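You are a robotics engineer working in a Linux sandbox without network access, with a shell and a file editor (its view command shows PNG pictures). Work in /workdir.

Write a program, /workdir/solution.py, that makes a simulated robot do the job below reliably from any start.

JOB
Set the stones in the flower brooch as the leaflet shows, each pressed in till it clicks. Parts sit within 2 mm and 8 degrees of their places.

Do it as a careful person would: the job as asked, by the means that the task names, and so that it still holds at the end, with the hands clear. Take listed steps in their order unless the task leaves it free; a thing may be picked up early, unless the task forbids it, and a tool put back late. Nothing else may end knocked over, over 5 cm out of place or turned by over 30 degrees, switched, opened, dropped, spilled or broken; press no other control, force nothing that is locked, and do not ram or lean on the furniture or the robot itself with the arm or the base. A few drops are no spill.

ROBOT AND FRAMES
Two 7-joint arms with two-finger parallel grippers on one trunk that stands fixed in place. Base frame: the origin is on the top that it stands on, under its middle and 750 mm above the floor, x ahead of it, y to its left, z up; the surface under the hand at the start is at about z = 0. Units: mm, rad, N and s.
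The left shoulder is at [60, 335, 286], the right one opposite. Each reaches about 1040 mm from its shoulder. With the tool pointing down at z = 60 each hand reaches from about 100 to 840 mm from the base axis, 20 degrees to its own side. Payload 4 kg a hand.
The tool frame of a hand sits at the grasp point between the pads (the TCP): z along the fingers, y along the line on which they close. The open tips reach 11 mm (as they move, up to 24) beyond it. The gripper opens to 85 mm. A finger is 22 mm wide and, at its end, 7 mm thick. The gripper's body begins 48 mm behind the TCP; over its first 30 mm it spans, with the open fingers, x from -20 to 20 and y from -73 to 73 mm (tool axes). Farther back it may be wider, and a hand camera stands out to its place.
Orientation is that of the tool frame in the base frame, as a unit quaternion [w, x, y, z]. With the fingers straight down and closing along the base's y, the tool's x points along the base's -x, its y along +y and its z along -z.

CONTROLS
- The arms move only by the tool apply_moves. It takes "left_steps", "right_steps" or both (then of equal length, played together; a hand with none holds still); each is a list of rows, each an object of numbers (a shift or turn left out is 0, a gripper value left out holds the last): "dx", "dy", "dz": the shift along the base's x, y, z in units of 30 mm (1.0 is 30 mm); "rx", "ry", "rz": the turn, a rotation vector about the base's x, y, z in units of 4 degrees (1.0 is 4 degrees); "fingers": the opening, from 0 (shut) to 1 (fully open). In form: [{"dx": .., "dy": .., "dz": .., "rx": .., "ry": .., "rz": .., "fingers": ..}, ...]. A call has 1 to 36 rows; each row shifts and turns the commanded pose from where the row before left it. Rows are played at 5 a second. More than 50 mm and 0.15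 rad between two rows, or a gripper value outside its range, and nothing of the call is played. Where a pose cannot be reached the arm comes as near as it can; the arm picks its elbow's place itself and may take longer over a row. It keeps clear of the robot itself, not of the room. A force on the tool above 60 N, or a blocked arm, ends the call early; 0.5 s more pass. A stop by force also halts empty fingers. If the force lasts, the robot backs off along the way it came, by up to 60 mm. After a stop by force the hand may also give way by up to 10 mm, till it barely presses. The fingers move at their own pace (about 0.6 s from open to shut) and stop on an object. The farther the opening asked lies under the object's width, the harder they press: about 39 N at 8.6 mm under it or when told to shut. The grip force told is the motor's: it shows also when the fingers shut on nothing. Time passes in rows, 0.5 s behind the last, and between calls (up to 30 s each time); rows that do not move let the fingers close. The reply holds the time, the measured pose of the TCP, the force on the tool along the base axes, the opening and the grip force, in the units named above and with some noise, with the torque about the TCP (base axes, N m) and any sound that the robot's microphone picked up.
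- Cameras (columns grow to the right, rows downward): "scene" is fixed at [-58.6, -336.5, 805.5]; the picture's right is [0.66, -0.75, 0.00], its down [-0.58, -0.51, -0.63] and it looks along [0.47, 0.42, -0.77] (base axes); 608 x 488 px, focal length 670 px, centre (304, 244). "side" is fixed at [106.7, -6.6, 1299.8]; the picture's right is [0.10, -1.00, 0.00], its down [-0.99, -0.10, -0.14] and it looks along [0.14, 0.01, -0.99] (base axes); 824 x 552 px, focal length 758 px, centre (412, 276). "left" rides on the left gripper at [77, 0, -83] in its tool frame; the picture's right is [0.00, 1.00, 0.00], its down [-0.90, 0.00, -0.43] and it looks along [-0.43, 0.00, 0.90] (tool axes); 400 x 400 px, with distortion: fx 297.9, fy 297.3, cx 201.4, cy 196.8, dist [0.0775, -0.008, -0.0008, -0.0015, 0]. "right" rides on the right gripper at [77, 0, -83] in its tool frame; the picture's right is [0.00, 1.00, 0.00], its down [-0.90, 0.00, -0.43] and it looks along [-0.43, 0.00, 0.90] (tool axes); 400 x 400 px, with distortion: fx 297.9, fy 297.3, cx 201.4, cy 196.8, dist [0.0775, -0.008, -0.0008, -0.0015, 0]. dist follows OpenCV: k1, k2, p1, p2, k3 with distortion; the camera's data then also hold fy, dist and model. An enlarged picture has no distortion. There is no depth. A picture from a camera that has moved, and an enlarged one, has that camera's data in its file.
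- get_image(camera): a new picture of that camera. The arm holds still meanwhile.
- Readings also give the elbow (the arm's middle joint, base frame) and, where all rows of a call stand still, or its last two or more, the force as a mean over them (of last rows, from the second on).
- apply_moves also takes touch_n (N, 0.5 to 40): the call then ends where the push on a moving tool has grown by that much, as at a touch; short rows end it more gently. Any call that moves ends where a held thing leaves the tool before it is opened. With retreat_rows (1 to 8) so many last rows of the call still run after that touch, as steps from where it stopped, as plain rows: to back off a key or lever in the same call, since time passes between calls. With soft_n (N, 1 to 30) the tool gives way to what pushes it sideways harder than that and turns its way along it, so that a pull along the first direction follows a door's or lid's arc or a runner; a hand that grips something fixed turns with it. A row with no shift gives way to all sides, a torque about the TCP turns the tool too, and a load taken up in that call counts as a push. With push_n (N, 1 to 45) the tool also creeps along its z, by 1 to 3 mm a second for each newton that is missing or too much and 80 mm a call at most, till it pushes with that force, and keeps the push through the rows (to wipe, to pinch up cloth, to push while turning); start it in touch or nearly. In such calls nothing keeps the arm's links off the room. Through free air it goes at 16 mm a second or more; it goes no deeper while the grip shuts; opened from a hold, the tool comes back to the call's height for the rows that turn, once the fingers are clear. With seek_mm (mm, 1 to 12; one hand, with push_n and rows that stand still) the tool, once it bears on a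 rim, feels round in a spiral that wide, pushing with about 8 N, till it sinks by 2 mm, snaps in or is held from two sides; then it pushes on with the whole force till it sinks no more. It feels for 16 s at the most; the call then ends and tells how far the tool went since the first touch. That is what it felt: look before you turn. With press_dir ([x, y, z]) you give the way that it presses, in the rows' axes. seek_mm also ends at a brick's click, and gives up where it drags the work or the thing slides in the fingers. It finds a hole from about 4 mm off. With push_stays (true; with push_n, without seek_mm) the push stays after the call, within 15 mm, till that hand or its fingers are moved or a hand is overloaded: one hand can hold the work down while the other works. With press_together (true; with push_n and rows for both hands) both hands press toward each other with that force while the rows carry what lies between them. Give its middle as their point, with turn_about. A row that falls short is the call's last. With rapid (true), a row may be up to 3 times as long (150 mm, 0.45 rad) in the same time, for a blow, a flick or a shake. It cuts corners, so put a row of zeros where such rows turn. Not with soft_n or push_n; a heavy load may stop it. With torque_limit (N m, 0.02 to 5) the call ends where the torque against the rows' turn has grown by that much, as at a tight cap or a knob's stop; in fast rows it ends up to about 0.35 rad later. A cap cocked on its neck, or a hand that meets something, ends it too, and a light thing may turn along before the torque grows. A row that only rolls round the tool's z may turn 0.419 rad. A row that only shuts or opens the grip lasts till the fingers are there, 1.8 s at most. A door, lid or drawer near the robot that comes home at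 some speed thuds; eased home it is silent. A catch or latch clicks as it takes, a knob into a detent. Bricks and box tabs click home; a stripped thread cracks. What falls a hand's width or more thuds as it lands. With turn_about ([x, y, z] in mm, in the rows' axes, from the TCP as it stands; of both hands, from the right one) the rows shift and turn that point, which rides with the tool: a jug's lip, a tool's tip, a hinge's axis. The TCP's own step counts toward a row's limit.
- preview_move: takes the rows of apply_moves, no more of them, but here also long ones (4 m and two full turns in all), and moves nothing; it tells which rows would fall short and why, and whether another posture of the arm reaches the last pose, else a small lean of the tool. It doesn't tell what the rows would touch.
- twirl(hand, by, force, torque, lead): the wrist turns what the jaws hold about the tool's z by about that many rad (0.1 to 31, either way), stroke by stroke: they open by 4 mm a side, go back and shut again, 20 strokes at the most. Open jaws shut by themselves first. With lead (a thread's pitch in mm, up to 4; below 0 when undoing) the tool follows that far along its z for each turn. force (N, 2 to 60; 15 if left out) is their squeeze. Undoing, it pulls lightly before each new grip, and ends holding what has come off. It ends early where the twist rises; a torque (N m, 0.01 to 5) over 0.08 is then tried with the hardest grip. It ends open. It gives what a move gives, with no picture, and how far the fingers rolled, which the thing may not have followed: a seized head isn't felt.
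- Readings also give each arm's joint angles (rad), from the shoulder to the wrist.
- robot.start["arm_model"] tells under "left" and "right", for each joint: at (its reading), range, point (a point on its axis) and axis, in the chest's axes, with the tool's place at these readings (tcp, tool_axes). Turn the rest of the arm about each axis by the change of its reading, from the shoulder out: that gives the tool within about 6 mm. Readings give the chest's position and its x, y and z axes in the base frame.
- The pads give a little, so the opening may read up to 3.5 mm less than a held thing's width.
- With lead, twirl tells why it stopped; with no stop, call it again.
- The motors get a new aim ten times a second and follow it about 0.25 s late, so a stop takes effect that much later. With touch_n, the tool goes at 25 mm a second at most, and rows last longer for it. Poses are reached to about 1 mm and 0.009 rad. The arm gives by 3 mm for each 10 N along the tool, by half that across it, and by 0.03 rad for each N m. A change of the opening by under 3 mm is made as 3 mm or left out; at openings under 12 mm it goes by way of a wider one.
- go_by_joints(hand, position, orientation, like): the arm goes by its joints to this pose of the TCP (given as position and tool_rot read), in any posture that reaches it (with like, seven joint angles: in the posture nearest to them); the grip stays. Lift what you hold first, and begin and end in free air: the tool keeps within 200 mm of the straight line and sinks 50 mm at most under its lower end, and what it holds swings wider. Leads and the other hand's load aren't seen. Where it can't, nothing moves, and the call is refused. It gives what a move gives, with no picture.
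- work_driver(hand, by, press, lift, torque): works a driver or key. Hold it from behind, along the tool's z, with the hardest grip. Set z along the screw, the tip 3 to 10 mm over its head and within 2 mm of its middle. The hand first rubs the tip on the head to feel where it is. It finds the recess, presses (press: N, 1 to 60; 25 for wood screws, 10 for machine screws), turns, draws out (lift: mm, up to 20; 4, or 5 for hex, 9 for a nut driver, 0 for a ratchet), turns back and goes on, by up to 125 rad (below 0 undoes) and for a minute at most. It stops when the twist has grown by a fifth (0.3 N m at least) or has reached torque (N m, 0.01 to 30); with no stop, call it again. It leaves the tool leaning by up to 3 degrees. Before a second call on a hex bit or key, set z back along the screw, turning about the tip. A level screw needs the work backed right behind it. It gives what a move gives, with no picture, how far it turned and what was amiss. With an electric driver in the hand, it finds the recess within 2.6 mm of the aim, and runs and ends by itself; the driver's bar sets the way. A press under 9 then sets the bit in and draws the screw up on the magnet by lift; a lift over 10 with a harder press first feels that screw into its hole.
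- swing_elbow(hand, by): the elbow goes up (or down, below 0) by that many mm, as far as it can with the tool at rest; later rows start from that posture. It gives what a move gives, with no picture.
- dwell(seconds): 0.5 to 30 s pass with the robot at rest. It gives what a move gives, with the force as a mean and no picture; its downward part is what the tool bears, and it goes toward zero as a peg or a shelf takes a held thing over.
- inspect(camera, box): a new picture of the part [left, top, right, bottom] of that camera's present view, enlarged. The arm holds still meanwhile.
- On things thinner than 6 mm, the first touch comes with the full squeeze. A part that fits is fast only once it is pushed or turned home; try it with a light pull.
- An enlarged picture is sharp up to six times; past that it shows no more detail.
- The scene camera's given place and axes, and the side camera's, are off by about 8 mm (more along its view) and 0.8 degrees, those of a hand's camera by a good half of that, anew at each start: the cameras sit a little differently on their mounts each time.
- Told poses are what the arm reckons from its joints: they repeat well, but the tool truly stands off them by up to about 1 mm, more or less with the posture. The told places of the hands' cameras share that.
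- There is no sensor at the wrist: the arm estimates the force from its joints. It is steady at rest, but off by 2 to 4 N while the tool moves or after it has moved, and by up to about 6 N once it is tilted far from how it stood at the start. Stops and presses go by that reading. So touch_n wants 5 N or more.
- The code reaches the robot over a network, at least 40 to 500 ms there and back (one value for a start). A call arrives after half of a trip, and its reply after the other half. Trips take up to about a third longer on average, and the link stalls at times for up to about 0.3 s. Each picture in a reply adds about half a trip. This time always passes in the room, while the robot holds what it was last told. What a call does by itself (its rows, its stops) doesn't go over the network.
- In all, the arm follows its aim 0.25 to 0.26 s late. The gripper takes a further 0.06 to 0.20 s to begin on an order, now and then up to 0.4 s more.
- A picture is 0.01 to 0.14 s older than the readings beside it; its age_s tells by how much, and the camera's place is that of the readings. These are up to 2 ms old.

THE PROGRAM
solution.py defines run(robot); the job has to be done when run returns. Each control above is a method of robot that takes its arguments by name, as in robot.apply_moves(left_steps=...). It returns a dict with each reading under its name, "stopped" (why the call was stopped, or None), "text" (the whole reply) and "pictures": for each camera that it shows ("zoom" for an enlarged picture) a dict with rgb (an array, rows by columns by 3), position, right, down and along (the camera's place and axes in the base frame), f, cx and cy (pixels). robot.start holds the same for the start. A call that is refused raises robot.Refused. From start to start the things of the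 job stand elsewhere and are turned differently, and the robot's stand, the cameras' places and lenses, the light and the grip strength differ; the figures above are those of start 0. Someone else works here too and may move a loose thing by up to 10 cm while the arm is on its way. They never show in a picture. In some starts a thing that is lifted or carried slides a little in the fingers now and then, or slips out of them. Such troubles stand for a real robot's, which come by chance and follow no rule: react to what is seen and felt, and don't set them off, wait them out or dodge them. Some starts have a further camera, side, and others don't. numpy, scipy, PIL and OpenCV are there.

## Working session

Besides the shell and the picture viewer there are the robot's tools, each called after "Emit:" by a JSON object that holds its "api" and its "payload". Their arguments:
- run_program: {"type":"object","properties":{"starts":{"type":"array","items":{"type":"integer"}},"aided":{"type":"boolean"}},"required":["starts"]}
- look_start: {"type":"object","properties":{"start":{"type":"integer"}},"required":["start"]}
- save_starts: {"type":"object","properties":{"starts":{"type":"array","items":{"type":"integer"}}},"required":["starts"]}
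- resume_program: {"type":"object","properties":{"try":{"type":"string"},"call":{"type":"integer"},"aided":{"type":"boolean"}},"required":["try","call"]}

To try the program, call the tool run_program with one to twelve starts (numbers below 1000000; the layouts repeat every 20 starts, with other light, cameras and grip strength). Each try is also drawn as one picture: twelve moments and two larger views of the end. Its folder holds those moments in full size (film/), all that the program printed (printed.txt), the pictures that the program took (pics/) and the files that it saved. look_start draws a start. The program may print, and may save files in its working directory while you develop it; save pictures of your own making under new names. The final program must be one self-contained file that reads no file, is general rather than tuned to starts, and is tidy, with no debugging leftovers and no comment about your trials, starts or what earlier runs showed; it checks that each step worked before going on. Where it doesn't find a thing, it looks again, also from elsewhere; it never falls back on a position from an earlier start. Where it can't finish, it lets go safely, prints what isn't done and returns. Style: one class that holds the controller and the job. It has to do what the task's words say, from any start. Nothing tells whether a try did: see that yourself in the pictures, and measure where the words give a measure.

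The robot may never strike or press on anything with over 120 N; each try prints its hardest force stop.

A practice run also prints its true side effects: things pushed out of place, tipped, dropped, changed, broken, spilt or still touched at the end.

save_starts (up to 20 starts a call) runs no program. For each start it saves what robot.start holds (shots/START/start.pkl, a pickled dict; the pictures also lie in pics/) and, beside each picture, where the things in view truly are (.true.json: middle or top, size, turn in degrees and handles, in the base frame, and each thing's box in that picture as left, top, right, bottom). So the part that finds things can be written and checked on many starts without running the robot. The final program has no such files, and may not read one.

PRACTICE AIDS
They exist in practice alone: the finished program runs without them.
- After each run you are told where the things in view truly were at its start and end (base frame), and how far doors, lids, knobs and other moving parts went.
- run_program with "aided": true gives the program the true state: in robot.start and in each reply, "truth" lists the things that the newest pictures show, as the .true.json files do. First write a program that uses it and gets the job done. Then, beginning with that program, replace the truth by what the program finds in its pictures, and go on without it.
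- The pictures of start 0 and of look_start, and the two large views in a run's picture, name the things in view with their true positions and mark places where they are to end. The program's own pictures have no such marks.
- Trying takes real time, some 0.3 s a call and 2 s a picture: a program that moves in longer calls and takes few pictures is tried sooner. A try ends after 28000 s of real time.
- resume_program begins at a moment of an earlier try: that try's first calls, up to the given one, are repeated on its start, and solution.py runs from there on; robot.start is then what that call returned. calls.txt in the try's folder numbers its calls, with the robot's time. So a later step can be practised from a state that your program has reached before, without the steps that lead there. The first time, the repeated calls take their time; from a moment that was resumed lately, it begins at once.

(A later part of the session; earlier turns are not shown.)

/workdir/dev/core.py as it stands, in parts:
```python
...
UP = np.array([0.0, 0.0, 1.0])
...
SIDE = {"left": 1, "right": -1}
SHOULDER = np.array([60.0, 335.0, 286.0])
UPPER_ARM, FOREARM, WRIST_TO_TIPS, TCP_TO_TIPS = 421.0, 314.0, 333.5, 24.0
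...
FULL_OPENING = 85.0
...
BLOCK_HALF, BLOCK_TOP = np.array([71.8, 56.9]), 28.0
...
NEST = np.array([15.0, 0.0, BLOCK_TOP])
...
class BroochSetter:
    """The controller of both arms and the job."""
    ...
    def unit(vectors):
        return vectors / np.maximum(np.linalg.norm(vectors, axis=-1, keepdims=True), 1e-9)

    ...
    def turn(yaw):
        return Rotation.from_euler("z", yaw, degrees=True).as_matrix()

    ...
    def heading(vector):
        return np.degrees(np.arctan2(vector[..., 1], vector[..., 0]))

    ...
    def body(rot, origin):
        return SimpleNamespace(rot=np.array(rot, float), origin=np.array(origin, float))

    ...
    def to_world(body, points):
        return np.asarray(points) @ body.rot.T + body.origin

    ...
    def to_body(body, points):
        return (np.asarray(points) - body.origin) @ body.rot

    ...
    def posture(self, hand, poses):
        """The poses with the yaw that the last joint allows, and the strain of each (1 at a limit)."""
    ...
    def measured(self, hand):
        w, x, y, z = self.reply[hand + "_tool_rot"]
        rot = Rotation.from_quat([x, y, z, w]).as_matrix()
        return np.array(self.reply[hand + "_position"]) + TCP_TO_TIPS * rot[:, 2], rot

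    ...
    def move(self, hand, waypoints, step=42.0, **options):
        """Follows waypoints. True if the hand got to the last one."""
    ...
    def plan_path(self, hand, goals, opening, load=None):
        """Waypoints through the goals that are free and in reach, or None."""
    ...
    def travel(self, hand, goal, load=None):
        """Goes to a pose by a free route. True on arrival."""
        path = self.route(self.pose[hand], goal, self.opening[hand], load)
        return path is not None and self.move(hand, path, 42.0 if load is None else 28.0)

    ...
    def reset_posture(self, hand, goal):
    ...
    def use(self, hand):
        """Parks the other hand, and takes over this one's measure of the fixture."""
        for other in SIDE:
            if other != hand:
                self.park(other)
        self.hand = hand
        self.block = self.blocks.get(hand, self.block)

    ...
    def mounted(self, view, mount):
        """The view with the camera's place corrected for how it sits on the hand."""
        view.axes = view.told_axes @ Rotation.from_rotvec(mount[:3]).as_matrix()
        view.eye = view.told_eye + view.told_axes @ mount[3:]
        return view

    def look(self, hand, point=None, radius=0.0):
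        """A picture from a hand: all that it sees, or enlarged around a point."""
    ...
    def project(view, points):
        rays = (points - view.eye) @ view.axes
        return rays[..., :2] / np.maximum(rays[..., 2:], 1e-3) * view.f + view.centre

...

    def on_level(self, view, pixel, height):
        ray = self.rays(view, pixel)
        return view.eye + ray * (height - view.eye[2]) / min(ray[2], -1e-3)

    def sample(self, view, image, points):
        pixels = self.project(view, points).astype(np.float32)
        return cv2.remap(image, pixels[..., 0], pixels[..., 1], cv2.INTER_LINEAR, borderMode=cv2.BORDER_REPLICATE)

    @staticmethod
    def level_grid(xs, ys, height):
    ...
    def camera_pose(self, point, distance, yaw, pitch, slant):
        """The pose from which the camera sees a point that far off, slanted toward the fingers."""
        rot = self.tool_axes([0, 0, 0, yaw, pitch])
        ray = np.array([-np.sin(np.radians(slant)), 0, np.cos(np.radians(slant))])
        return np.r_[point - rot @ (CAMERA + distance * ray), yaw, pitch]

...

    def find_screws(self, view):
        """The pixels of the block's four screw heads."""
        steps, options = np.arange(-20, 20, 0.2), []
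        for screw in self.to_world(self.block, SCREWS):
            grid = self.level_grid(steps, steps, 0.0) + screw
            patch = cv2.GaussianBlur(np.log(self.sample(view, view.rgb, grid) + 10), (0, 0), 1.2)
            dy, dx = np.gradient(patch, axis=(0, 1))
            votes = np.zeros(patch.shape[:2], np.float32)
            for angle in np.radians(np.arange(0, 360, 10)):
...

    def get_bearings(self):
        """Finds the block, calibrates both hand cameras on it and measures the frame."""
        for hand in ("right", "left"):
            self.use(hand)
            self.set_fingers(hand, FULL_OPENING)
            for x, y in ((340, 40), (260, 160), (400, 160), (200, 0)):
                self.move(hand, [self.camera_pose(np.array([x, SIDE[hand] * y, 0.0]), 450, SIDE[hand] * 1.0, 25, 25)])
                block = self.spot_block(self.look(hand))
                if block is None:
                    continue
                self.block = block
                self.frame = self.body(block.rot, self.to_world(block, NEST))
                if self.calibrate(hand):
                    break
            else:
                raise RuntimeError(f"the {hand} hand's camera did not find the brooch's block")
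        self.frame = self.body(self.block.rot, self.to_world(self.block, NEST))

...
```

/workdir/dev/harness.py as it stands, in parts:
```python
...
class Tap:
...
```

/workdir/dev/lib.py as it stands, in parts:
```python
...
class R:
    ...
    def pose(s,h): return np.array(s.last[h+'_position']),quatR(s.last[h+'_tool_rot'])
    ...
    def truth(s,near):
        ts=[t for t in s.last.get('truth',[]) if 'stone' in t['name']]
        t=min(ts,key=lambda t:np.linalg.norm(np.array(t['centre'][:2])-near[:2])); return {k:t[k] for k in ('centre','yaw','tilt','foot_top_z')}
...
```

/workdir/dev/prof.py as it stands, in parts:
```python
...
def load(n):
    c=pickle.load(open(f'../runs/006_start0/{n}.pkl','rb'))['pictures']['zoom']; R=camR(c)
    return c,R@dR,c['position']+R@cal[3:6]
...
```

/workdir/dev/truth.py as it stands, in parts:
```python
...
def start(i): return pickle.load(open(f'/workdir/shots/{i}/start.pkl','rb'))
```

```bash
cd /workdir; cat dev/harness.py dev/main_collect.py dev/truth.py dev/lib.py dev/mont.py; ls runs/007_start13 runs/007_start13/pics; cut -c1-220 runs/007_start13/printed.txt | head -60
```

```text
# ======================= development harness (never part of the final program)
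import pickle, time, traceback
class Tap:
    def __init__(s, robot): s._r=robot; s.start=robot.start; s.Refused=robot.Refused; s.truth=robot.start.get('truth',[]); s.n=0; s.known={}
    def __getattr__(s, name):
        f=getattr(s._r,name)
        def call(**k):
            o=f(**k); s.n+=1
            if o.get('truth') and name in('inspect','get_image'): s.truth=o['truth']
            if name=='preview_move':
                if 'every row' not in o['text']: print('     preview:',o['text'][:170])
            else:
                extra=[l for l in o['text'].split('\n') if l.startswith('heard') or not (l.startswith(('left','right','chest','clock','stopped','taken')) or 'times; it has' in l or 'of its own' in l)]
                if o.get('stopped') and 'as was asked' not in o['stopped']: extra.append(o['stopped'])
                if extra: print(f'     [{s.n}]',name,[e[:200] for e in extra])
            return o
        return call
def nearest_truth(tap,p):
    ts=[t for t in tap.truth if 'stone' in t['name']]
    if not ts: return None
    t=min(ts,key=lambda t:np.linalg.norm(np.array(t['centre'])-p)); return {k:t.get(k) for k in ('centre','yaw','tilt')}
def slim(v):
    return dict(rgb=np.clip(v.rgb*1.0,0,400).astype(np.float16),f=v.f,centre=v.centre,axes=v.axes,eye=v.eye,told_axes=v.told_axes,told_eye=v.told_eye)
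def describe(s,st):
    if st is None: return 'None'
    m=s.stone_middle(st); low=s.to_world(st,s.stone_rings(st.kind).reshape(-1,3))[:,2].min()
    return f'{st.kind} mid {m.round(1)} tilt {s.tilt(st.rot):.0f} yaw {s.heading(st.rot[:,0]):.0f} low {low:.1f} merit {st.merit:.0f} | truth {nearest_truth(s.robot,m)}'
DUMP=[]
def dump(s,tag,**k):
    pickle.dump(k,open(f'd{s.robot.n:04d}_{tag}.pkl','wb'))
def wrap(name,after):
    if not hasattr(BroochSetter,name): return
    f=getattr(BroochSetter,name)
    def g(s,*a,**k):
        t=time.process_time(); o=f(s,*a,**k); after(s,o,time.process_time()-t,*a,**k); return o
    setattr(BroochSetter,name,g)
def _pose(s,o,t,views,kind,near):
    print(f'  [{s.robot.n}] pose',describe(s,o),f'{t:.1f}s'); dump(s,'pose',views=[slim(v) for v in views],kind=kind,near=near,truth=nearest_truth(s.robot,near),block=s.block,frame=s.frame,filled=[c.filled for c in s.cups])
wrap('stone_pose',_pose)
def _solve(s,o,t,hand,sightings):
    if len(sightings)>=5:
        print(f'  [{s.robot.n}] mount',hand,len(sightings),round(o,2),np.degrees(s.mount[hand][:3]).round(2),s.mount[hand][3:].round(1),s.block.origin.round(2),round(s.heading(s.block.rot[:,0]),2))
        dump(s,'cal',sightings=[(slim(v),p) for v,p in sightings],mount=s.mount[hand],block=s.block)
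wrap('solve_mount',_solve)
wrap('spot_block',lambda s,o,t,v: o is None and print('  spot_block failed'))
def _move(s,o,t,hand,w,*a,**k):
    if not o and 'touch_n' not in k: print(f'  [{s.robot.n}] MOVE FAILED',hand,np.round(w[-1],1),'at',s.pose[hand].round(1),s.reply[hand+'_joint angles'])
wrap('move',_move)
wrap('travel',lambda s,o,t,hand,g,*a,**k: o or print(f'  [{s.robot.n}] TRAVEL FAILED',hand,np.round(g,1),'from',s.pose[hand].round(1)))
wrap('reset_posture',lambda s,o,t,hand,g: print('  RESET POSTURE',hand))
wrap('survey',lambda s,o,t,*a,**k: print(f'  [{s.robot.n}] survey',a,' '.join(f'{x.kind}{x.middle[:2].round().astype(int)}/{x.area:.0f}' for x in s.loose)))
def _frame(s,o,t,hand,*a):
    print(f'  [{s.robot.n}] frame',o,(s.to_body(s.block,s.frame.origin)-NEST).round(2),Rotation.from_matrix(s.block.rot.T@s.frame.rot).as_rotvec(degrees=True).round(2),round(getattr(s.frame,'support',0)))
wrap('measure_frame',_frame)
def run(robot):
    np.set_printoptions(suppress=True)
    s=BroochSetter(Tap(robot))
    s.get_bearings()
    s.measure_frame('left',s.to_world(s.frame,[-10,0,5]),70)
    s.survey('left'); s.survey('right')
    for spot in sorted(s.loose,key=lambda x:x.middle[1]):
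        hand='left' if spot.middle[1]>0 else 'right'
        if np.linalg.norm(spot.middle[:2]-[60,335*SIDE[hand]])<260 and spot.middle[0]>90: hand='left' if hand=='right' else 'right'
        s.use(hand)
        st=s.examine(hand,spot)
        if st is None: print('  NOT EXAMINED',spot)
import pickle,json,glob
def things(i,root='shots'):
    seen={}
    for f in glob.glob(f'/workdir/{root}/{i}/pics/*.true.json'):
        d=json.load(open(f))
        for t in d['things']:
            key=json.dumps({k:v for k,v in t.items() if k!='box'})
            seen[key]=t
    return [seen[k] for k in sorted(seen)]
def start(i): return pickle.load(open(f'/workdir/shots/{i}/start.pkl','rb'))
import numpy as np, cv2, pickle
from scipy.spatial.transform import Rotation as Rot
def quatR(q): return Rot.from_quat([q[1],q[2],q[3],q[0]]).as_matrix()
def down(yaw=0.0):
    return Rot.from_euler('z',yaw,degrees=True).as_matrix()@np.diag([-1.,1.,-1.])
class R:
    def __init__(s,robot):
        s.r=robot; s.last=robot.start; s.n=0
    def pose(s,h): return np.array(s.last[h+'_position']),quatR(s.last[h+'_tool_rot'])
    def rows(s,h,p,Rm,fingers=None,step=45,n=None,ang=8):
        p0,R0=s.pose(h)
        d=np.array(p,float)-p0; rv=Rot.from_matrix(Rm@R0.T).as_rotvec()
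        n=n or int(max(1,np.ceil(np.linalg.norm(d)/step),np.ceil(np.degrees(np.linalg.norm(rv))/ang)))
        row=dict(dx=d[0]/30/n,dy=d[1]/30/n,dz=d[2]/30/n,rx=np.degrees(rv[0])/4/n,ry=np.degrees(rv[1])/4/n,rz=np.degrees(rv[2])/4/n)
        if fingers is not None: row['fingers']=fingers
        return [dict(row) for _ in range(n)]
    def go(s,h,p,Rm,fingers=None,step=45,**k):
        rows=s.rows(h,p,Rm,fingers,step)
        while rows:
            s.last=s.r.apply_moves(**{h+'_steps':rows[:36]},**k); rows=rows[36:]
            if s.last['stopped']: print('STOP',s.last['stopped']); break
        return s.last
    def pic(s,cam,name=None,box=None):
        o=s.r.inspect(camera=cam,box=box) if box else s.r.get_image(camera=cam)
        p=o['pictures']['zoom' if box else cam]
        if name:
            cv2.imwrite(name+'.png',p['rgb'][:,:,::-1]); pickle.dump(o,open(name+'.pkl','wb'))
        return o
    def zoom(s,h,pts,name=None,pad=15):
        p,Rm=s.pose(h)
        pos=p+Rm@[77,0,-83]; right=Rm@[0,1,0]; dn=Rm@[-.902,0,-.432]; al=Rm@[-.432,0,.902]
        v=np.atleast_2d(np.array(pts,float))-pos
        u=np.c_[v@right,v@dn]/(v@al)[:,None]*298+[200,198]
        lo,hi=u.min(0),u.max(0); m=(lo+hi)/2; k=max(max(hi-lo)/2+pad*298/(v@al).mean(),33)
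        box=[int(max(0,m[0]-k)),int(max(0,m[1]-k)),int(min(400,m[0]+k)),int(min(400,m[1]+k))]
        return s.pic(h,name,box)
    def say(s,tag,h='right'):
        o=s.last
        extra=[l for l in o['text'].split('\n') if not l.startswith(('left','right_','chest','clock','right joints'))]
        print(tag,o['clock'],o[h+'_position'],o[h+'_force'],o[h+'_grip_width'],o[h+'_gripper_force'],extra)
    def grip(s,h,w,n=3):
        s.last=s.r.apply_moves(**{h+'_steps':[{'fingers':w/85}]+[{}]*n}); return s.last
    def truth(s,near):
        ts=[t for t in s.last.get('truth',[]) if 'stone' in t['name']]
        t=min(ts,key=lambda t:np.linalg.norm(np.array(t['centre'][:2])-near[:2])); return {k:t[k] for k in ('centre','yaw','tilt','foot_top_z')}
def tilt(yaw,pitch):
    return down(yaw)@Rot.from_euler('y',pitch,degrees=True).as_matrix()
import cv2,numpy as np,sys
d=sys.argv[1]; names=sys.argv[3:]; n=int(sys.argv[2])
a=[]
for x in names:
    im=cv2.imread(f'{d}/{x}' if x.endswith('.png') else f'{d}/{x}.png'); im=cv2.resize(im,(400,400)) if im is not None else np.zeros((400,400,3),np.uint8)
    cv2.putText(im,x.split('/')[-1],(5,20),0,.6,(0,255,255),2); a.append(im)
a+=[a[0]*0]*(-len(a)%n)
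cv2.imwrite('/workdir/dev/v.png',np.vstack([np.hstack(a[i:i+n]) for i in range(0,len(a),n)]))
runs/007_start13:
calls.txt
d0013_cal.pkl
d0015_cal.pkl
d0017_cal.pkl
d0019_cal.pkl
film
film.png
pics
printed.txt
solution.py

runs/007_start13/pics:
000_left.json
000_left.png
000_right.json
000_right.png
000_scene.json
000_scene.png
000_side.json
000_side.png
003_zoom.json
003_zoom.png
006_zoom.json
006_zoom.png
008_zoom.json
008_zoom.png
011_zoom.json
011_zoom.png
013_zoom.json
013_zoom.png
016_zoom.json
016_zoom.png
018_zoom.json
018_zoom.png
021_zoom.json
021_zoom.png
024_zoom.json
024_zoom.png
027_zoom.json
027_zoom.png
040_zoom.json
040_zoom.png
052_zoom.json
052_zoom.png
  [13] mount right 5 1.42 [-0.04 -0.01  0.18] [-1.4  1.2  1.7] [288.73  50.42  -0.38] -0.64
  [15] mount right 6 5.15 [-0.04  0.11  0.02] [-1.9  1.2  1.9] [288.81  50.5   -0.5 ] -0.47
  [17] mount right 7 5.07 [-0.15  0.25 -0.03] [-2.5  0.7  2.3] [288.74  50.58  -0.56] -0.4
  [19] mount right 8 5.19 [0.03 0.17 0.08] [-2.3  1.7  1.6] [288.78  50.44  -0.37] -0.5
  [22] MOVE FAILED right [330.3  48.  198.1   0.   25. ] at [312.2 -34.1 245.3  -0.3  24.8] [3.065, -0.967, 1.592, 1.47, 0.538, 1.677, 1.703]
  [22] TRAVEL FAILED right [330.3  48.  198.1   0.   25. ] from [312.2 -34.1 245.3  -0.3  24.8]
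  [23] MOVE FAILED right [253.4  48.  138.3  -0.  -12. ] at [311.1 -31.2 241.2  -0.9  23.3] [3.063, -0.955, 1.592, 1.497, 0.55, 1.646, 1.688]
  [23] TRAVEL FAILED right [253.4  48.  138.3  -0.  -12. ] from [311.1 -31.2 241.2  -0.9  23.3]
  [24] MOVE FAILED right [290.   38.6 134.2 -90.   10. ] at [295.8  24.5 156.  -73.   12.8] [3.061, -0.929, 1.555, 1.955, 0.953, 1.133, 0.059]
  [24] TRAVEL FAILED right [290.   38.6 134.2 -90.   10. ] from [295.8  24.5 156.  -73.   12.8]
  [25] MOVE FAILED right [ 252.9   48.   138.2 -180.    25. ] at [286.2  30.  151.6 -97.9  15.9] [3.058, -0.789, 1.627, 2.082, 1.002, 0.927, -0.463]
  [25] TRAVEL FAILED right [ 252.9   48.   138.2 -180.    25. ] from [286.2  30.  151.6 -97.9  15.9]
  [26] MOVE FAILED right [ 333.4   48.   156.5 -180.   -10. ] at [287.3  30.3 152.7 -98.4  15.9] [3.058, -0.766, 1.646, 2.077, 0.981, 0.909, -0.449]
  [26] TRAVEL FAILED right [ 333.4   48.   156.5 -180.   -10. ] from [287.3  30.3 152.7 -98.4  15.9]
  [27] MOVE FAILED right [ 298.3   57.9  143.5 -130.     0. ] at [287.5  30.3 152.6 -98.3  16.1] [3.06, -0.773, 1.634, 2.084, 1.002, 0.918, -0.471]
  [27] TRAVEL FAILED right [ 298.3   57.9  143.5 -130.     0. ] from [287.5  30.3 152.6 -98.3  16.1]
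  [28] MOVE FAILED right [300.6  37.4 162.8 -45.   15. ] at [298.   35.  160.6 -58.4  15.4] [3.061, -0.935, 1.602, 1.876, 0.848, 1.122, 0.44]
  [28] TRAVEL FAILED right [300.6  37.4 162.8 -45.   15. ] from [298.   35.  160.6 -58.4  15.4]
  [29] MOVE FAILED right [ 286.    51.4  153.8 -220.    10. ] at [298.1  37.5 160.3 -80.9  14.7] [3.063, -0.822, 1.648, 1.965, 0.89, 0.995, -0.016]
  [29] TRAVEL FAILED right [ 286.    51.4  153.8 -220.    10. ] from [298.1  37.5 160.3 -80.9  14.7]
  [32] MOVE FAILED right [330.3  50.  198.1  -0.   25. ] at [377.  -53.2 257.6  -0.7  25.1] [3.061, -0.976, 1.672, 1.271, 0.557, 1.808, 1.874]
  [32] TRAVEL FAILED right [330.3  50.  198.1  -0.   25. ] from [377.  -53.2 257.6  -0.7  25.1]
  [33] MOVE FAILED right [253.4  50.  138.3  -0.  -12. ] at [356.  -35.1 237.2  -0.8  18.2] [3.058, -0.939, 1.627, 1.443, 0.625, 1.656, 1.759]
  [33] TRAVEL FAILED right [253.4  50.  138.3  -0.  -12. ] from [356.  -35.1 237.2  -0.8  18.2]
  [34] MOVE FAILED right [290.   40.6 134.2 -90.   10. ] at [306.6  23.5 158.3 -69.3  12.2] [3.06, -0.92, 1.59, 1.904, 0.906, 1.148, 0.197]
  [34] TRAVEL FAILED right [290.   40.6 134.2 -90.   10. ] from [306.6  23.5 158.3 -69.3  12.2]
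  [35] MOVE FAILED right [ 252.9   50.   138.2 -180.    25. ] at [293.1  30.5 153.9 -99.9  15.8] [3.063, -0.764, 1.649, 2.07, 0.991, 0.92, -0.476]
  [35] TRAVEL FAILED right [ 252.9   50.   138.2 -180.    25. ] from [293.1  30.5 153.9 -99.9  15.8]
  [36] MOVE FAILED right [ 333.4   50.   156.5 -180.   -10. ] at [ 293.5   31.2  153.7 -100.8   16. ] [3.06, -0.777, 1.639, 2.068, 1.002, 0.929, -0.499]
  [36] TRAVEL FAILED right [ 333.4   50.   156.5 -180.   -10. ] from [ 293.5   31.2  153.7 -100.8   16. ]
  [37] MOVE FAILED right [ 298.3   59.9  143.5 -130.     0. ] at [ 293.6   31.1  153.8 -100.8   16. ] [3.06, -0.777, 1.639, 2.068, 1.002, 0.929, -0.499]
  [37] TRAVEL FAILED right [ 298.3   59.9  143.5 -130.     0. ] from [ 293.6   31.1  153.8 -100.8   16. ]
  [38] MOVE FAILED right [300.6  39.4 162.8 -45.   15. ] at [301.1  37.3 160.5 -62.8  15.2] [3.061, -0.89, 1.644, 1.887, 0.827, 1.072, 0.387]
  [38] TRAVEL FAILED right [300.6  39.4 162.8 -45.   15. ] from [301.1  37.3 160.5 -62.8  15.2]
  [39] MOVE FAILED right [ 286.    53.4  153.8 -220.    10. ] at [299.2  38.  160.  -77.6  15. ] [3.058, -0.869, 1.618, 1.948, 0.904, 1.037, 0.038]
  [39] TRAVEL FAILED right [ 286.    53.4  153.8 -220.    10. ] from [299.2  38.  160.  -77.6  15. ]
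  [40] MOVE FAILED right [224.6  -0.4 320.5  -1.   25. ] at [236.8   5.3 294.2 -13.9  23. ] [3.061, -0.716, 1.623, 1.573, 0.314, 1.487, 1.471]
  [42] MOVE FAILED right [328.3  50.  198.1   0.   25. ] at [237.9   4.5 293.5 -13.9  23. ] [3.06, -0.702, 1.642, 1.573, 0.3, 1.484, 1.492]
  [42] TRAVEL FAILED right [328.3  50.  198.1   0.   25. ] from [237.9   4.5 293.5 -13.9  23. ]
  [43] MOVE FAILED right [251.4  50.  138.3   0.  -12. ] at [238.5   5.2 293.4 -13.9  23. ] [3.063, -0.703, 1.644, 1.569, 0.302, 1.485, 1.492]
  [43] TRAVEL FAILED right [251.4  50.  138.3   0.  -12. ] from [238.5   5.2 293.4 -13.9  23. ]
  [44] MOVE FAILED right [288.   40.6 134.2 -90.   10. ] at [274.9  31.1 177.  -69.8  13.9] [3.06, -0.798, 1.609, 1.943, 0.791, 1.049, 0.208]
  [44] TRAVEL FAILED right [288.   40.6 134.2 -90.   10. ] from [274.9  31.1 177.  -69.8  13.9]
  [45] MOVE FAILED right [ 250.9   50.   138.2 -180.    25. ] at [270.2  36.4 168.3 -99.4  17.1] [3.061, -0.724, 1.599, 2.094, 0.965, 0.906, -0.513]
  [45] TRAVEL FAILED right [ 250.9   50.   138.2 -180.    25. ] from [270.2  36.4 168.3 -99.4  17.1]
  [46] MOVE FAILED right [ 331.4   50.   156.5 -180.   -10. ] at [ 272.2   36.9  169.  -100.2   17. ] [3.061, -0.735, 1.592, 2.086, 0.969, 0.92, -0.529]
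  [46] TRAVEL FAILED right [ 331.4   50.   156.5 -180.   -10. ] from [ 272.2   36.9  169.  -100.2   17. ]
  [47] MOVE FAILED right [ 296.3   59.9  143.5 -130.     0. ] at [ 272.2   36.9  169.1 -100.2   17. ] [3.061, -0.733, 1.592, 2.086, 0.969, 0.92, -0.529]
  [47] TRAVEL FAILED right [ 296.3   59.9  143.5 -130.     0. ] from [ 272.2   36.9  169.1 -100.2   17. ]
  [48] MOVE FAILED right [298.6  39.4 162.8 -45.   15. ] at [293.2  37.3 164.2 -59.   15.8] [3.06, -0.89, 1.632, 1.885, 0.803, 1.079, 0.456]
  [48] TRAVEL FAILED right [298.6  39.4 162.8 -45.   15. ] from [293.2  37.3 164.2 -59.   15.8]
  [49] MOVE FAILED right [ 284.    53.4  153.8 -220.    10. ] at [293.6  38.9 164.6 -86.1  15.6] [3.056, -0.784, 1.653, 1.99, 0.881, 0.953, -0.117]
  [49] TRAVEL FAILED right [ 284.    53.4  153.8 -220.    10. ] from [293.6  38.9 164.6 -86.1  15.6]
Traceback (most recent call last):
  File "solution.py", line 822, in run
    s.get_bearings()
```

```bash
cd /workdir; sed -n 505,515p dev/core.py; cat > dev/showcal.py <<'E'
import pickle,sys,cv2,numpy as np
d=pickle.load(open(sys.argv[1],'rb'))
ims=[]
for v,p in d['sightings']:
    im=np.clip(v['rgb'].astype(np.float32),0,255).astype(np.uint8)[:,:,::-1].copy()
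    print(im.shape,v['f'],v['centre'])
    for q in p: cv2.circle(im,tuple(int(round(x)) for x in q),6,(0,0,255),1)
    ims.append(cv2.resize(im,(400,400)))
ims+=[ims[0]*0]*(-len(ims)%4)
cv2.imwrite('dev/v.png',np.vstack([np.hstack(ims[i:i+4]) for i in range(0,len(ims),4)]))
E
python3 dev/showcal.py runs/007_start13/d0019_cal.pkl; head -30 runs/007_start13/calls.txt | cut -c1-200
```

```text
        for yaw, pitch, distance in ((0, 25, 300), (0, -12, 240), (90, 10, 230), (180, 25, 240), (180, -10, 260),
                                     (130, 0, 240), (45, 15, 260), (220, 10, 250)):
            middle = self.to_world(self.block, UP * BLOCK_TOP)
            pose = self.camera_pose(middle, distance, SIDE[hand] * yaw, pitch, 22)
            if self.travel(hand, self.posture(hand, pose)[0][0]):
                view = self.look(hand, middle, 100)
                sightings.append((view, self.find_screws(view)))
                if self.solve_mount(hand, sightings) < 0.5 and len(sightings) >= 5:
                    self.blocks[hand] = self.block
                    return True
        return False
(400, 400, 3) 603.1 [198.9 237.5]
(400, 400, 3) 484.2 [200.5 228. ]
(400, 400, 3) 466.1 [200.4 231.3]
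(400, 400, 3) 482.5 [199.6 231.7]
(400, 400, 3) 519.0 [198.1 232.6]
(400, 400, 3) 482.5 [198.1 231.7]
(400, 400, 3) 521.1 [198.9 233.6]
(400, 400, 3) 498.0 [196.5 234.4]
1 2.6 s apply_moves
2 4.1 s apply_moves
3 4.2 s inspect
4 6.5 s apply_moves
5 6.5 s inspect
6 8.5 s apply_moves
7 8.5 s inspect
8 12.1 s apply_moves
9 12.1 s inspect
10 15.7 s apply_moves
11 15.7 s inspect
12 17.7 s apply_moves
13 17.7 s inspect
14 20.1 s apply_moves
15 20.1 s inspect
16 23.5 s apply_moves
17 23.5 s inspect
18 29.3 s apply_moves
19 29.4 s inspect
20 36.4 s apply_moves
21 36.4 s inspect
22 38.9 s apply_moves
23 40.1 s apply_moves
24 43.8 s apply_moves
25 45.6 s apply_moves
26 46.7 s apply_moves
27 47.9 s apply_moves
28 50.3 s apply_moves
29 52.0 s apply_moves
30 55.3 s apply_moves
```

View /workdir/dev/v.png

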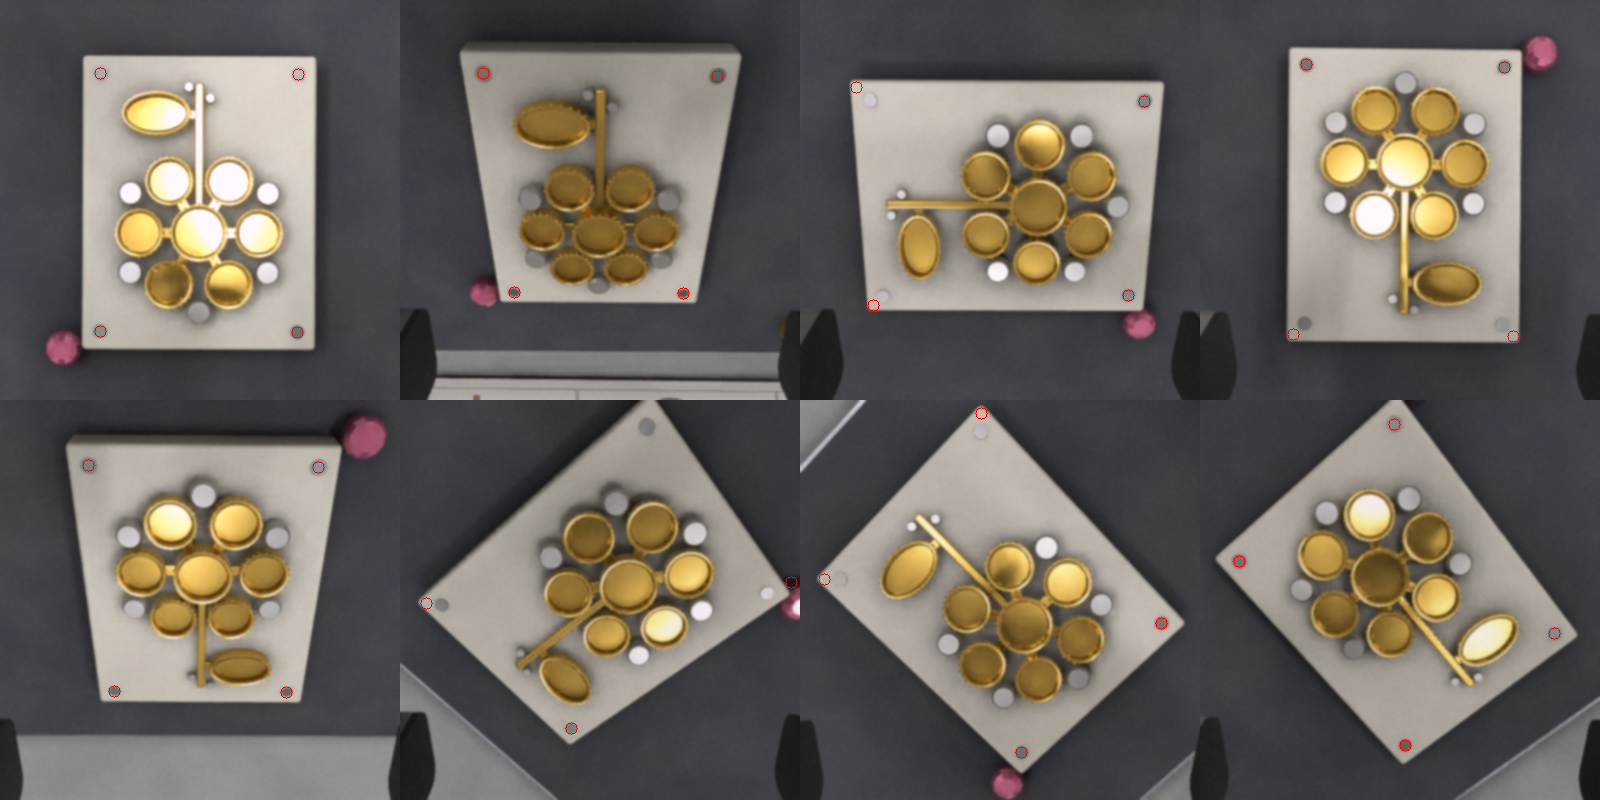

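```bash
cd /workdir; ls runs/007_start13/film; python3 - <<'E'
import sys; sys.path.insert(0,'dev')
import truth, pprint
s=truth.start(13)
pprint.pprint(s['arm_model']['right'],width=200)
print([k for k in s])
E
```

```text
00_0s.png
01_6s.png
02_18s.png
03_23s.png
04_29s.png
05_44s.png
06_50s.png
07_62s.png
08_69s.png
09_75s.png
10_88s.png
11_88s.png
{'at': [-0.15359, 0.31782, -0.78418, 1.5118, 0.22585, 1.40429, 2.49896],
 'axis': [[0.0, 0.0, 1.0], [0.153, 0.9882, 0.0], [-0.3089, 0.0478, -0.9499], [-0.5547, 0.8022, 0.2207], [-0.7894, -0.5913, 0.1649], [-0.5995, 0.8004, -0.0001], [-0.0008, -0.0005, 1.0]],
 'point': [[60.0, -330.0, -128.3], [59.2, -335.3, 0.0], [123.2, -351.7, 199.9], [184.6, -356.6, 401.1], [345.6, -228.3, 368.2], [429.1, -165.5, 350.7], [429.2, -165.3, 183.2]],
 'range': [[-3.05433, 3.05433], [-2.19911, 2.19911], [-3.05433, 3.05433], [0.03491, 2.53073], [-3.05433, 3.05433], [-2.04204, 2.04204], [-3.05433, 3.05433]],
 'slides': [False, False, False, False, False, False, False],
 'tcp': [429.3, -165.2, 41.2],
 'tool_axes': [[-1.0, -0.0001, -0.0008], [-0.0001, 1.0, 0.0005], [0.0008, 0.0005, -1.0]]}
['stopped', 'text', 'clock', 'left_position', 'left_tool_rot', 'left_force', 'left_moment', 'left_grip_width', 'left_gripper_force', 'left_joint angles', 'left_elbow', 'right_position', 'right_tool_rot', 'right_force', 'right_moment', 'right_grip_width', 'right_gripper_force', 'right_joint angles', 'right_elbow', 'chest position', 'chest axes', 'pictures', 'arm_model']
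```

View /workdir/runs/007_start13/film.png

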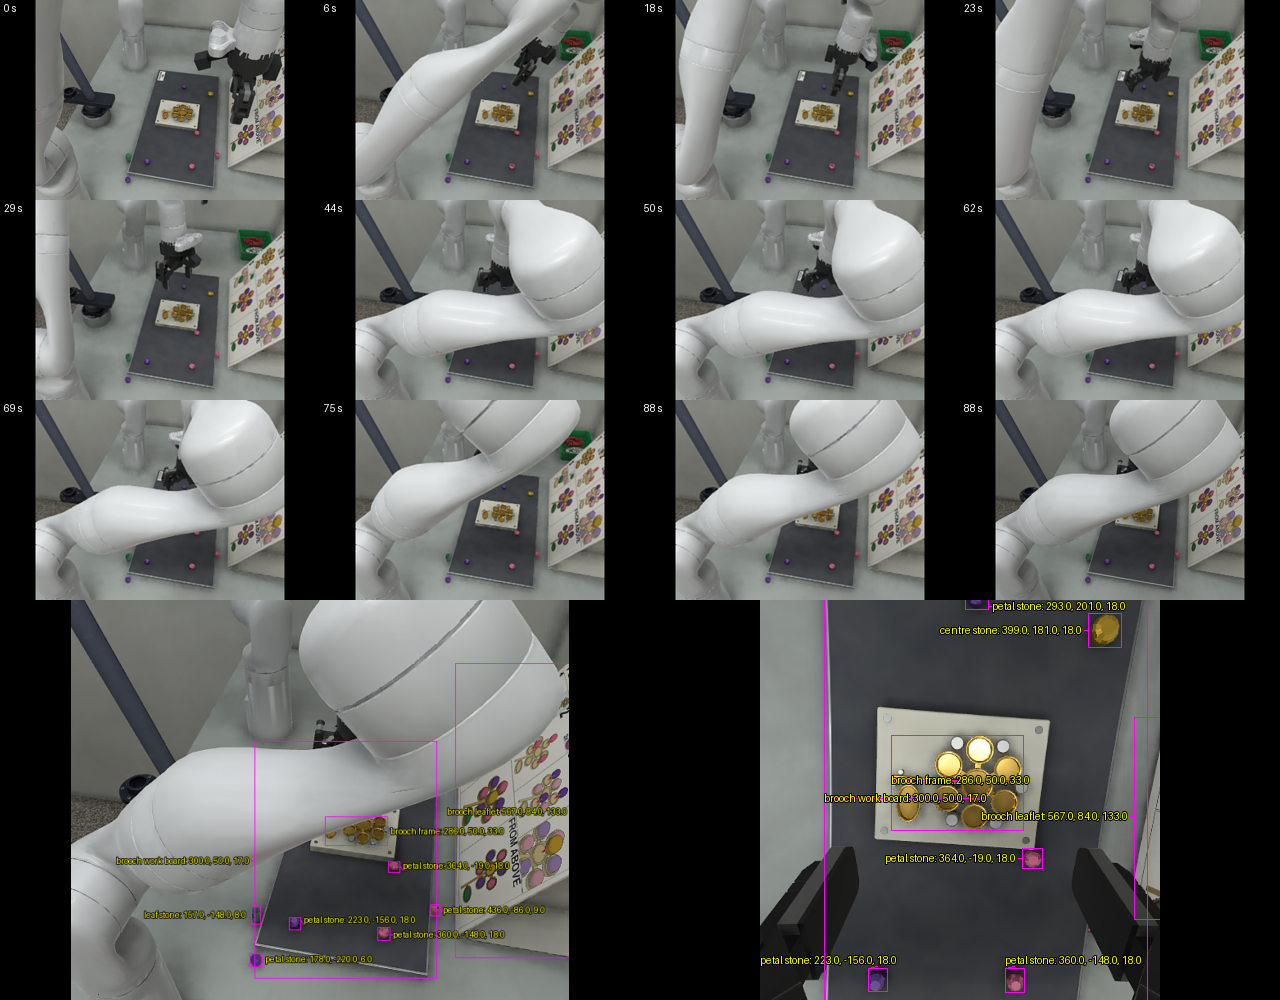

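```bash
cd /workdir; cat > dev/main_post.py <<'E'
def swivel(s,hand):
    tips,rot=s.measured(hand); sh=SHOULDER*[1,SIDE[hand],1]
    w=tips-WRIST_TO_TIPS*rot[:,2]-sh; a=s.unit(w); e=np.array(s.reply[hand+'_elbow'])-sh
    up=s.unit(UP-a*a[2]); side=np.cross(up,a)
    return round(float(np.degrees(np.arctan2(e@side,e@up))))
def J(s,hand): return ' '.join(f'{x:.2f}' for x in s.reply[hand+'_joint angles'])+f' sw {swivel(s,hand)} t {s.reply["clock"]:.1f}'
def run(robot):
    np.set_printoptions(suppress=True)
    s=BroochSetter(Tap(robot)); hand='right'
    s.block=s.body(np.eye(3),[289,50,0]); s.frame=s.body(np.eye(3),s.to_world(s.block,NEST))
    s.use(hand); print('left',J(s,'left'))
    def go(g,n=1):
        a=s.pose[hand].copy()
        for k in range(1,n+1):
            ok=s.move(hand,[a+(g-a)*k/n]); print(np.round(s.pose[hand]).astype(int),ok,J(s,hand))
    go(s.camera_pose(np.array([340,-40,0.]),450,-1,25,25))
    mid=np.array([289,50,28.])
    for yaw,pitch,d in ((0, 25, 300), (0, -12, 240), (90, 10, 230), (180, 25, 240), (180, -10, 260),(130, 0, 240), (45, 15, 260), (220, 10, 250)):
        go(s.posture(hand,s.camera_pose(mid,d,-yaw,pitch,22))[0][0])
    go(s.camera_pose(np.array([260,-160,0.]),450,-1,25,25),6)
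    for by in (100,300):
        s.reply=robot.swing_elbow(hand=hand,by=by); print('swing',J(s,hand),[l for l in s.reply['text'].split('\n') if not l.startswith(('left','right_','chest'))])
    s.reset_posture(hand,np.array([380,-330,160,-40,0.])); print(J(s,hand), s.pose[hand])
    go(np.array([289,50,100,-90,0.]))
    go(np.array([289,50,100,-250,0.]),2)
    s.reply=robot.swing_elbow(hand=hand,by=200); print('swing',J(s,hand))
    go(np.array([289,50,100,30,0.]),3)
    s.reply=robot.swing_elbow(hand=hand,by=200); print('swing',J(s,hand))
E
cat dev/core.py dev/harness.py dev/main_post.py > solution.py
```

```text
(no output)
```

Emit:
{"api": "run_program", "payload": {"starts": [13], "aided": true}}

```text
start 13: the program ran to its end; ended at 66 s after 27 calls; force stops 0; side effects: none; picture: runs/008_start13/film.png
truly, at the start (base frame, mm): petal stone middle [364.0, -19.0, 18.0], turned 164.0 degrees; petal stone middle [178.0, -220.0, 6.0], turned 118.0 degrees; petal stone middle [436.0, -86.0, 9.0], turned -90.0 degrees; petal stone middle [293.0, 201.0, 18.0], turned 91.0 degrees; petal stone middle [360.0, -148.0, 18.0], turned 33.0 degrees; petal stone middle [223.0, -156.0, 18.0], turned 50.0 degrees; centre stone middle [399.0, 181.0, 18.0], turned 164.0 degrees; leaf stone middle [157.0, -148.0, 8.0], turned 111.0 degrees; brooch leaflet middle [567.0, 84.0, 133.0], turned -91.0 degrees; brooch frame middle [286.0, 50.0, 33.0], turned -90.0 degrees; brooch work board middle [300.0, 50.0, 17.0], turned -90.0 degrees; bead hank middle [593.0, 505.0, 17.0], turned 4.0 degrees
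truly, at the end (base frame, mm): petal stone middle [364.0, -19.0, 18.0], turned 164.0 degrees; petal stone middle [178.0, -220.0, 6.0], turned 118.0 degrees; petal stone middle [436.0, -86.0, 9.0], turned -90.0 degrees; petal stone middle [293.0, 201.0, 18.0], turned 91.0 degrees; petal stone middle [360.0, -148.0, 18.0], turned 33.0 degrees; petal stone middle [223.0, -156.0, 18.0], turned 50.0 degrees; centre stone middle [399.0, 181.0, 18.0], turned 164.0 degrees; leaf stone middle [157.0, -148.0, 8.0], turned 111.0 degrees; brooch frame middle [286.0, 50.0, 33.0], turned -90.0 degrees; brooch work board middle [300.0, 50.0, 17.0], turned -90.0 degrees; brooch leaflet middle [567.0, 84.0, 133.0], turned -91.0 degrees; bead hank middle [593.0, 505.0, 17.0], turned 4.0 degrees
left -0.85 -0.16 -0.55 1.96 -0.09 1.32 2.77 sw -9 t 2.6
[365 -40 320  -1  25] True 0.20 0.65 -0.78 1.09 0.09 1.83 2.21 sw -31 t 4.1
[329  50 198   0  25] True 0.38 0.80 -0.75 1.24 0.14 1.51 2.10 sw -32 t 5.8
[252  50 138   0 -12] True 0.91 0.45 -0.47 1.89 0.53 0.87 1.46 sw -13 t 7.6
[289  41 134 -90  10] True 0.75 0.40 -0.25 1.93 -0.01 0.68 0.60 sw -7 t 11.0
[ 252   50  138 -180   25] True 2.00 0.50 0.79 2.00 0.12 0.67 -1.39 sw 21 t 14.3
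[ 332   50  156 -180  -10] True 1.12 0.59 0.43 1.52 -0.37 1.23 -0.58 sw 13 t 16.1
[ 297   60  144 -130    0] True 1.20 0.50 0.26 1.70 -0.15 0.97 -0.01 sw 7 t 18.2
[300  39 163 -45  15] True 0.64 0.44 -0.22 1.76 -0.21 0.94 1.64 sw -7 t 21.4
[ 285   53  154 -220   10] True 1.64 0.56 0.72 1.70 -0.21 1.04 -1.58 sw 22 t 27.0
[ 285   18  182 -184   12] True 1.65 0.34 0.64 1.89 -0.01 0.87 -1.10 sw 13 t 28.7
[ 285  -18  209 -147   15] True 1.52 0.10 0.52 2.07 0.09 0.74 -0.48 sw 3 t 30.5
[ 285  -54  237 -110   18] True 1.53 -0.07 0.74 2.12 -0.11 0.79 0.50 sw -3 t 32.3
[285 -89 265 -74  20] True 1.57 -0.05 1.08 2.02 -0.34 1.09 1.51 sw -3 t 34.1
[ 285 -125  293  -38   22] True 1.30 0.18 1.11 1.81 -0.45 1.54 2.39 sw 14 t 35.9
[ 285 -160  320   -1   25] True 1.08 0.29 0.87 1.60 -0.30 1.79 2.94 sw 17 t 37.6
swing 0.86 0.24 0.56 1.59 -0.26 1.76 2.85 sw 10 t 39.1 ['clock: 39.1', 'right hand out of reach, approached as far as the arm can: row 1']
swing 0.86 0.24 0.56 1.59 -0.26 1.76 2.85 sw 10 t 40.0 ['clock: 40.0', 'right hand out of reach, approached as far as the arm can: row 1']
  RESET POSTURE right
-0.18 0.20 -0.20 2.08 0.05 0.86 2.38 sw -3 t 43.3 [ 379.7        -329.9         160.5         -40.24033159    0.        ]
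[289  50 100 -90   0] True 1.18 0.54 0.22 1.79 -0.16 0.83 0.70 sw 6 t 46.1
[ 289   50  100 -170    0] True 1.42 0.58 0.59 1.81 -0.41 0.88 -0.46 sw 18 t 49.1
[ 289   50  100 -250    0] True 1.64 0.70 0.97 1.81 -0.68 1.00 -1.61 sw 34 t 52.0
swing 1.34 0.56 0.46 1.80 -0.32 0.85 -1.94 sw 14 t 53.8
[ 289   50  100 -157    0] True 1.03 0.54 0.01 1.78 -0.01 0.82 -0.61 sw -1 t 57.2
[289  50 100 -63   0] True 0.73 0.58 -0.44 1.78 0.32 0.85 0.72 sw -15 t 60.5
[289  50 100  30   0] True 0.47 0.72 -0.88 1.77 0.66 0.97 2.06 sw -33 t 63.9
swing 0.80 0.56 -0.32 1.78 0.23 0.83 2.44 sw -11 t 65.7
```

```bash
cd /workdir; python3 - <<'E'
import re
s=open('dev/core.py').read()
a=s.index('    def find_screws(self, view):'); b=s.index('    def get_bearings(self):')
new='''    def block_edges(self, view, reach):
        """Pixels on the edges of the block's top that stand against the dark board, and their outward ways."""
        eye, half = self.to_body(self.block, view.eye), np.r_[BLOCK_HALF, 0]
        sides = [way for way in np.array([[1, 0, 0], [0, 1, 0], [-1, 0, 0], [0, -1, 0]]) if eye @ way < np.abs(way) @ half]
        ways = np.repeat(sides, 12, axis=0)
        along = np.tile(np.linspace(-0.85, 0.85, 12), len(sides))[:, None] * np.cross(UP, ways)
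        points = self.to_world(self.block, (ways + along) * half + UP * BLOCK_TOP)
        outward, offsets = ways @ self.block.rot.T, np.arange(-reach, reach, 0.2)
        profiles = self.sample(view, view.rgb, points[:, None] + offsets[:, None] * outward[:, None]).mean(axis=2)
        falls = np.maximum(profiles[:, :-2] - profiles[:, 2:], 0) ** 3 + 1e-9
        falls *= np.abs(offsets[1:-1] - offsets[1:-1][falls.argmax(axis=1), None]) < 2
        pixels = self.project(view, points + outward * (falls @ offsets[1:-1] / falls.sum(axis=1))[:, None])
        clear = (profiles[:, -1] < 0.7 * profiles.max(axis=1)) & self.inside(view, pixels)
        return pixels[clear], ways[clear]

    def fit_block(self, hand, views, free_mount):
        """Fits the block's place, and the camera's mount if that is free, to its edges. Gives the misfit."""
        def misfit(values):
            block, errors = self.body(self.turn(values[0]), values[1:4]), []
            for view, (pixels, ways) in zip(views, edges):
                self.mounted(view, self.mount[hand] + values[4:] * free_mount)
                local = self.to_body(block, self.on_level(view, pixels, values[3] + BLOCK_TOP))
                errors.append((local * ways).sum(axis=1) - np.abs(ways[:, :2]) @ BLOCK_HALF)
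            mount = self.mount[hand] + values[4:]
            return np.r_[np.concatenate(errors), values[3] * 1.5, mount[:3] * 30, mount[3:] * 0.06]

        for reach in (20, 6, 2.5):
            edges = [self.block_edges(view, reach) for view in views]
            if min(len(pixels) for pixels, _ in edges) < 12:
                return np.inf
            guess = np.r_[self.heading(self.block.rot[:, 0]), self.block.origin, np.zeros(6)]
            fit = least_squares(misfit, guess, loss="soft_l1", f_scale=0.3, x_scale="jac")
            errors = np.abs(misfit(fit.x)[:-7])
            self.mount[hand] = self.mount[hand] + fit.x[4:] * free_mount
            self.block = self.body(self.turn(fit.x[0]), fit.x[1:4])
        return np.percentile(errors, 85)

    def calibrate(self, hand):
        """Looks at the block from several sides until the camera's mount is known."""
        views = []
        for yaw, pitch, distance in ((20, 20, 280), (20, -12, 240), (100, 10, 220), (190, -12, 260), (190, 20, 230),
                                     (140, -10, 240), (60, 25, 240), (60, -12, 260), (230, -5, 250)):
            middle = self.to_world(self.block, UP * BLOCK_TOP)
            (pose,), (strain,) = self.posture(hand, self.camera_pose(middle, distance, SIDE[hand] * yaw, pitch, 20))
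            if strain < 1 and self.plan_path(hand, [pose], FULL_OPENING) and self.travel(hand, pose):
                views.append(self.look(hand, middle, 105))
                if self.fit_block(hand, views, True) < 0.5 and len(views) >= 5:
                    self.blocks[hand] = self.block
                    return True
        return False

'''
s=s[:a]+new+s[b:]
s=s.replace('''    def on_level(self, view, pixel, height):
        ray = self.rays(view, pixel)
        return view.eye + ray * (height - view.eye[2]) / min(ray[2], -1e-3)
''','''    def on_level(self, view, pixels, height):
        rays = self.rays(view, pixels)
        return view.eye + rays * (height - view.eye[2]) / np.minimum(rays[..., 2:], -1e-3)

    @staticmethod
    def inside(view, pixels, border=3.0):
        return ((pixels > border) & (pixels < np.array(view.rgb.shape[1::-1]) - 1 - border)).all(axis=-1)
''')
s=s.replace('''        pixels = self.project(view, points)
        inside = ((pixels > 3) & (pixels < np.array(image.shape[1::-1]) - 4)).all(axis=1)
        return normals, offsets, profiles, inside
''','''        return normals, offsets, profiles, self.inside(view, self.project(view, points))
''')
s=re.sub(r'SCREWS = .*\n','',s)
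open('dev/core.py','w').write(s)
E
cat > dev/off.py <<'E'
import sys,pickle,numpy as np,cv2
sys.path.insert(0,'/workdir/dev')
from types import SimpleNamespace
import truth
from core import *
np.set_printoptions(suppress=True,linewidth=200)
def make(i=13):
    s=BroochSetter(SimpleNamespace(start=truth.start(i%20)))
    return s
def view(v):
    v=SimpleNamespace(**v); v.rgb=v.rgb.astype(np.float32); return v
def bgr(v,k=1):
    im=np.clip(v.rgb,0,255).astype(np.uint8)[:,:,::-1].copy()
    return cv2.resize(im,None,fx=k,fy=k,interpolation=cv2.INTER_CUBIC) if k!=1 else im
def grid(ims,n,path='/workdir/dev/v.png'):
    ims=list(ims); ims+=[ims[0]*0]*(-len(ims)%n)
    cv2.imwrite(path,np.vstack([np.hstack(ims[i:i+n]) for i in range(0,len(ims),n)]))
E
cat > dev/t_cal.py <<'E'
from off import *
import time
d=pickle.load(open('/workdir/runs/007_start13/d0019_cal.pkl','rb'))
s=make(); s.block=s.body(s.turn(2),[284,55,0]); views=[]
for v,p in d['sightings']:
    views.append(s.mounted(view(v),s.mount['right'])); t=time.time()
    m=s.fit_block('right',views,True)
    print(len(views),round(m,2),np.degrees(s.mount['right'][:3]).round(2),s.mount['right'][3:].round(1),s.block.origin.round(2),round(s.heading(s.block.rot[:,0]),2),round(time.time()-t,1))
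for v in views:
    p,w=s.block_edges(v,2.5); l=s.to_body(s.block,s.on_level(v,p,s.block.origin[2]+28)); e=(l*w).sum(1)-np.abs(w[:,:2])@BLOCK_HALF
    print([(tuple(int(x) for x in k[:2]),round(float(e[(w==k).all(1)].mean()),2),round(float(e[(w==k).all(1)].std()),2)) for k in np.unique(w,axis=0)])
E
cd dev; python3 t_cal.py
```

```text
1 0.08 [0.14 0.17 0.  ] [ 0. -0.  4.] [286.69  52.66   0.01] -0.41 0.0
2 0.09 [ 0.1   0.11 -0.13] [-0.7  3.8  4.4] [290.75  51.56  -0.24] -0.29 0.0
3 0.23 [ 0.18  0.1  -0.14] [-1.9  2.4  4.1] [288.74  50.27  -0.83] -0.29 0.0
4 0.21 [ 0.26  0.12 -0.14] [-2.1  2.7  3.9] [288.66  50.26  -0.79] -0.29 0.0
5 0.21 [ 0.1   0.13 -0.03] [-2.1  1.9  4.1] [288.77  50.31  -1.  ] -0.39 0.0
6 0.24 [ 0.1   0.13 -0.2 ] [-2.   2.   4.2] [288.8   50.3   -1.04] -0.23 0.0
7 0.23 [ 0.09  0.11 -0.14] [-2.   1.9  4.2] [288.82  50.32  -1.03] -0.29 0.1
8 0.23 [ 0.11  0.12 -0.08] [-2.1  2.   4.1] [288.81  50.29  -1.  ] -0.34 0.1
[((-1, 0), 0.2, 0.03), ((0, -1), 0.25, 0.03), ((0, 1), 0.21, 0.06), ((1, 0), 0.2, 0.04)]
[((0, -1), 0.04, 0.03), ((0, 1), -0.04, 0.03), ((1, 0), 0.03, 0.05)]
[((-1, 0), -0.03, 0.02), ((0, -1), 0.04, 0.05), ((0, 1), 0.03, 0.04), ((1, 0), -0.28, 0.04)]
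[((-1, 0), -0.02, 0.03), ((0, -1), 0.02, 0.04), ((0, 1), -0.05, 0.03), ((1, 0), -0.3, 0.02)]
[((-1, 0), 0.0, 0.07), ((0, -1), -0.07, 0.02), ((0, 1), 0.23, 0.05)]
[((-1, 0), -0.17, 0.02), ((0, -1), 0.07, 0.03), ((1, 0), 0.03, 0.02)]
[((-1, 0), -0.1, 0.03), ((0, -1), 0.02, 0.03), ((0, 1), 0.22, 0.04), ((1, 0), 0.03, 0.03)]
[((-1, 0), -0.18, 0.03), ((0, -1), 0.12, 0.03), ((0, 1), -0.03, 0.06), ((1, 0), -0.11, 0.03)]
```

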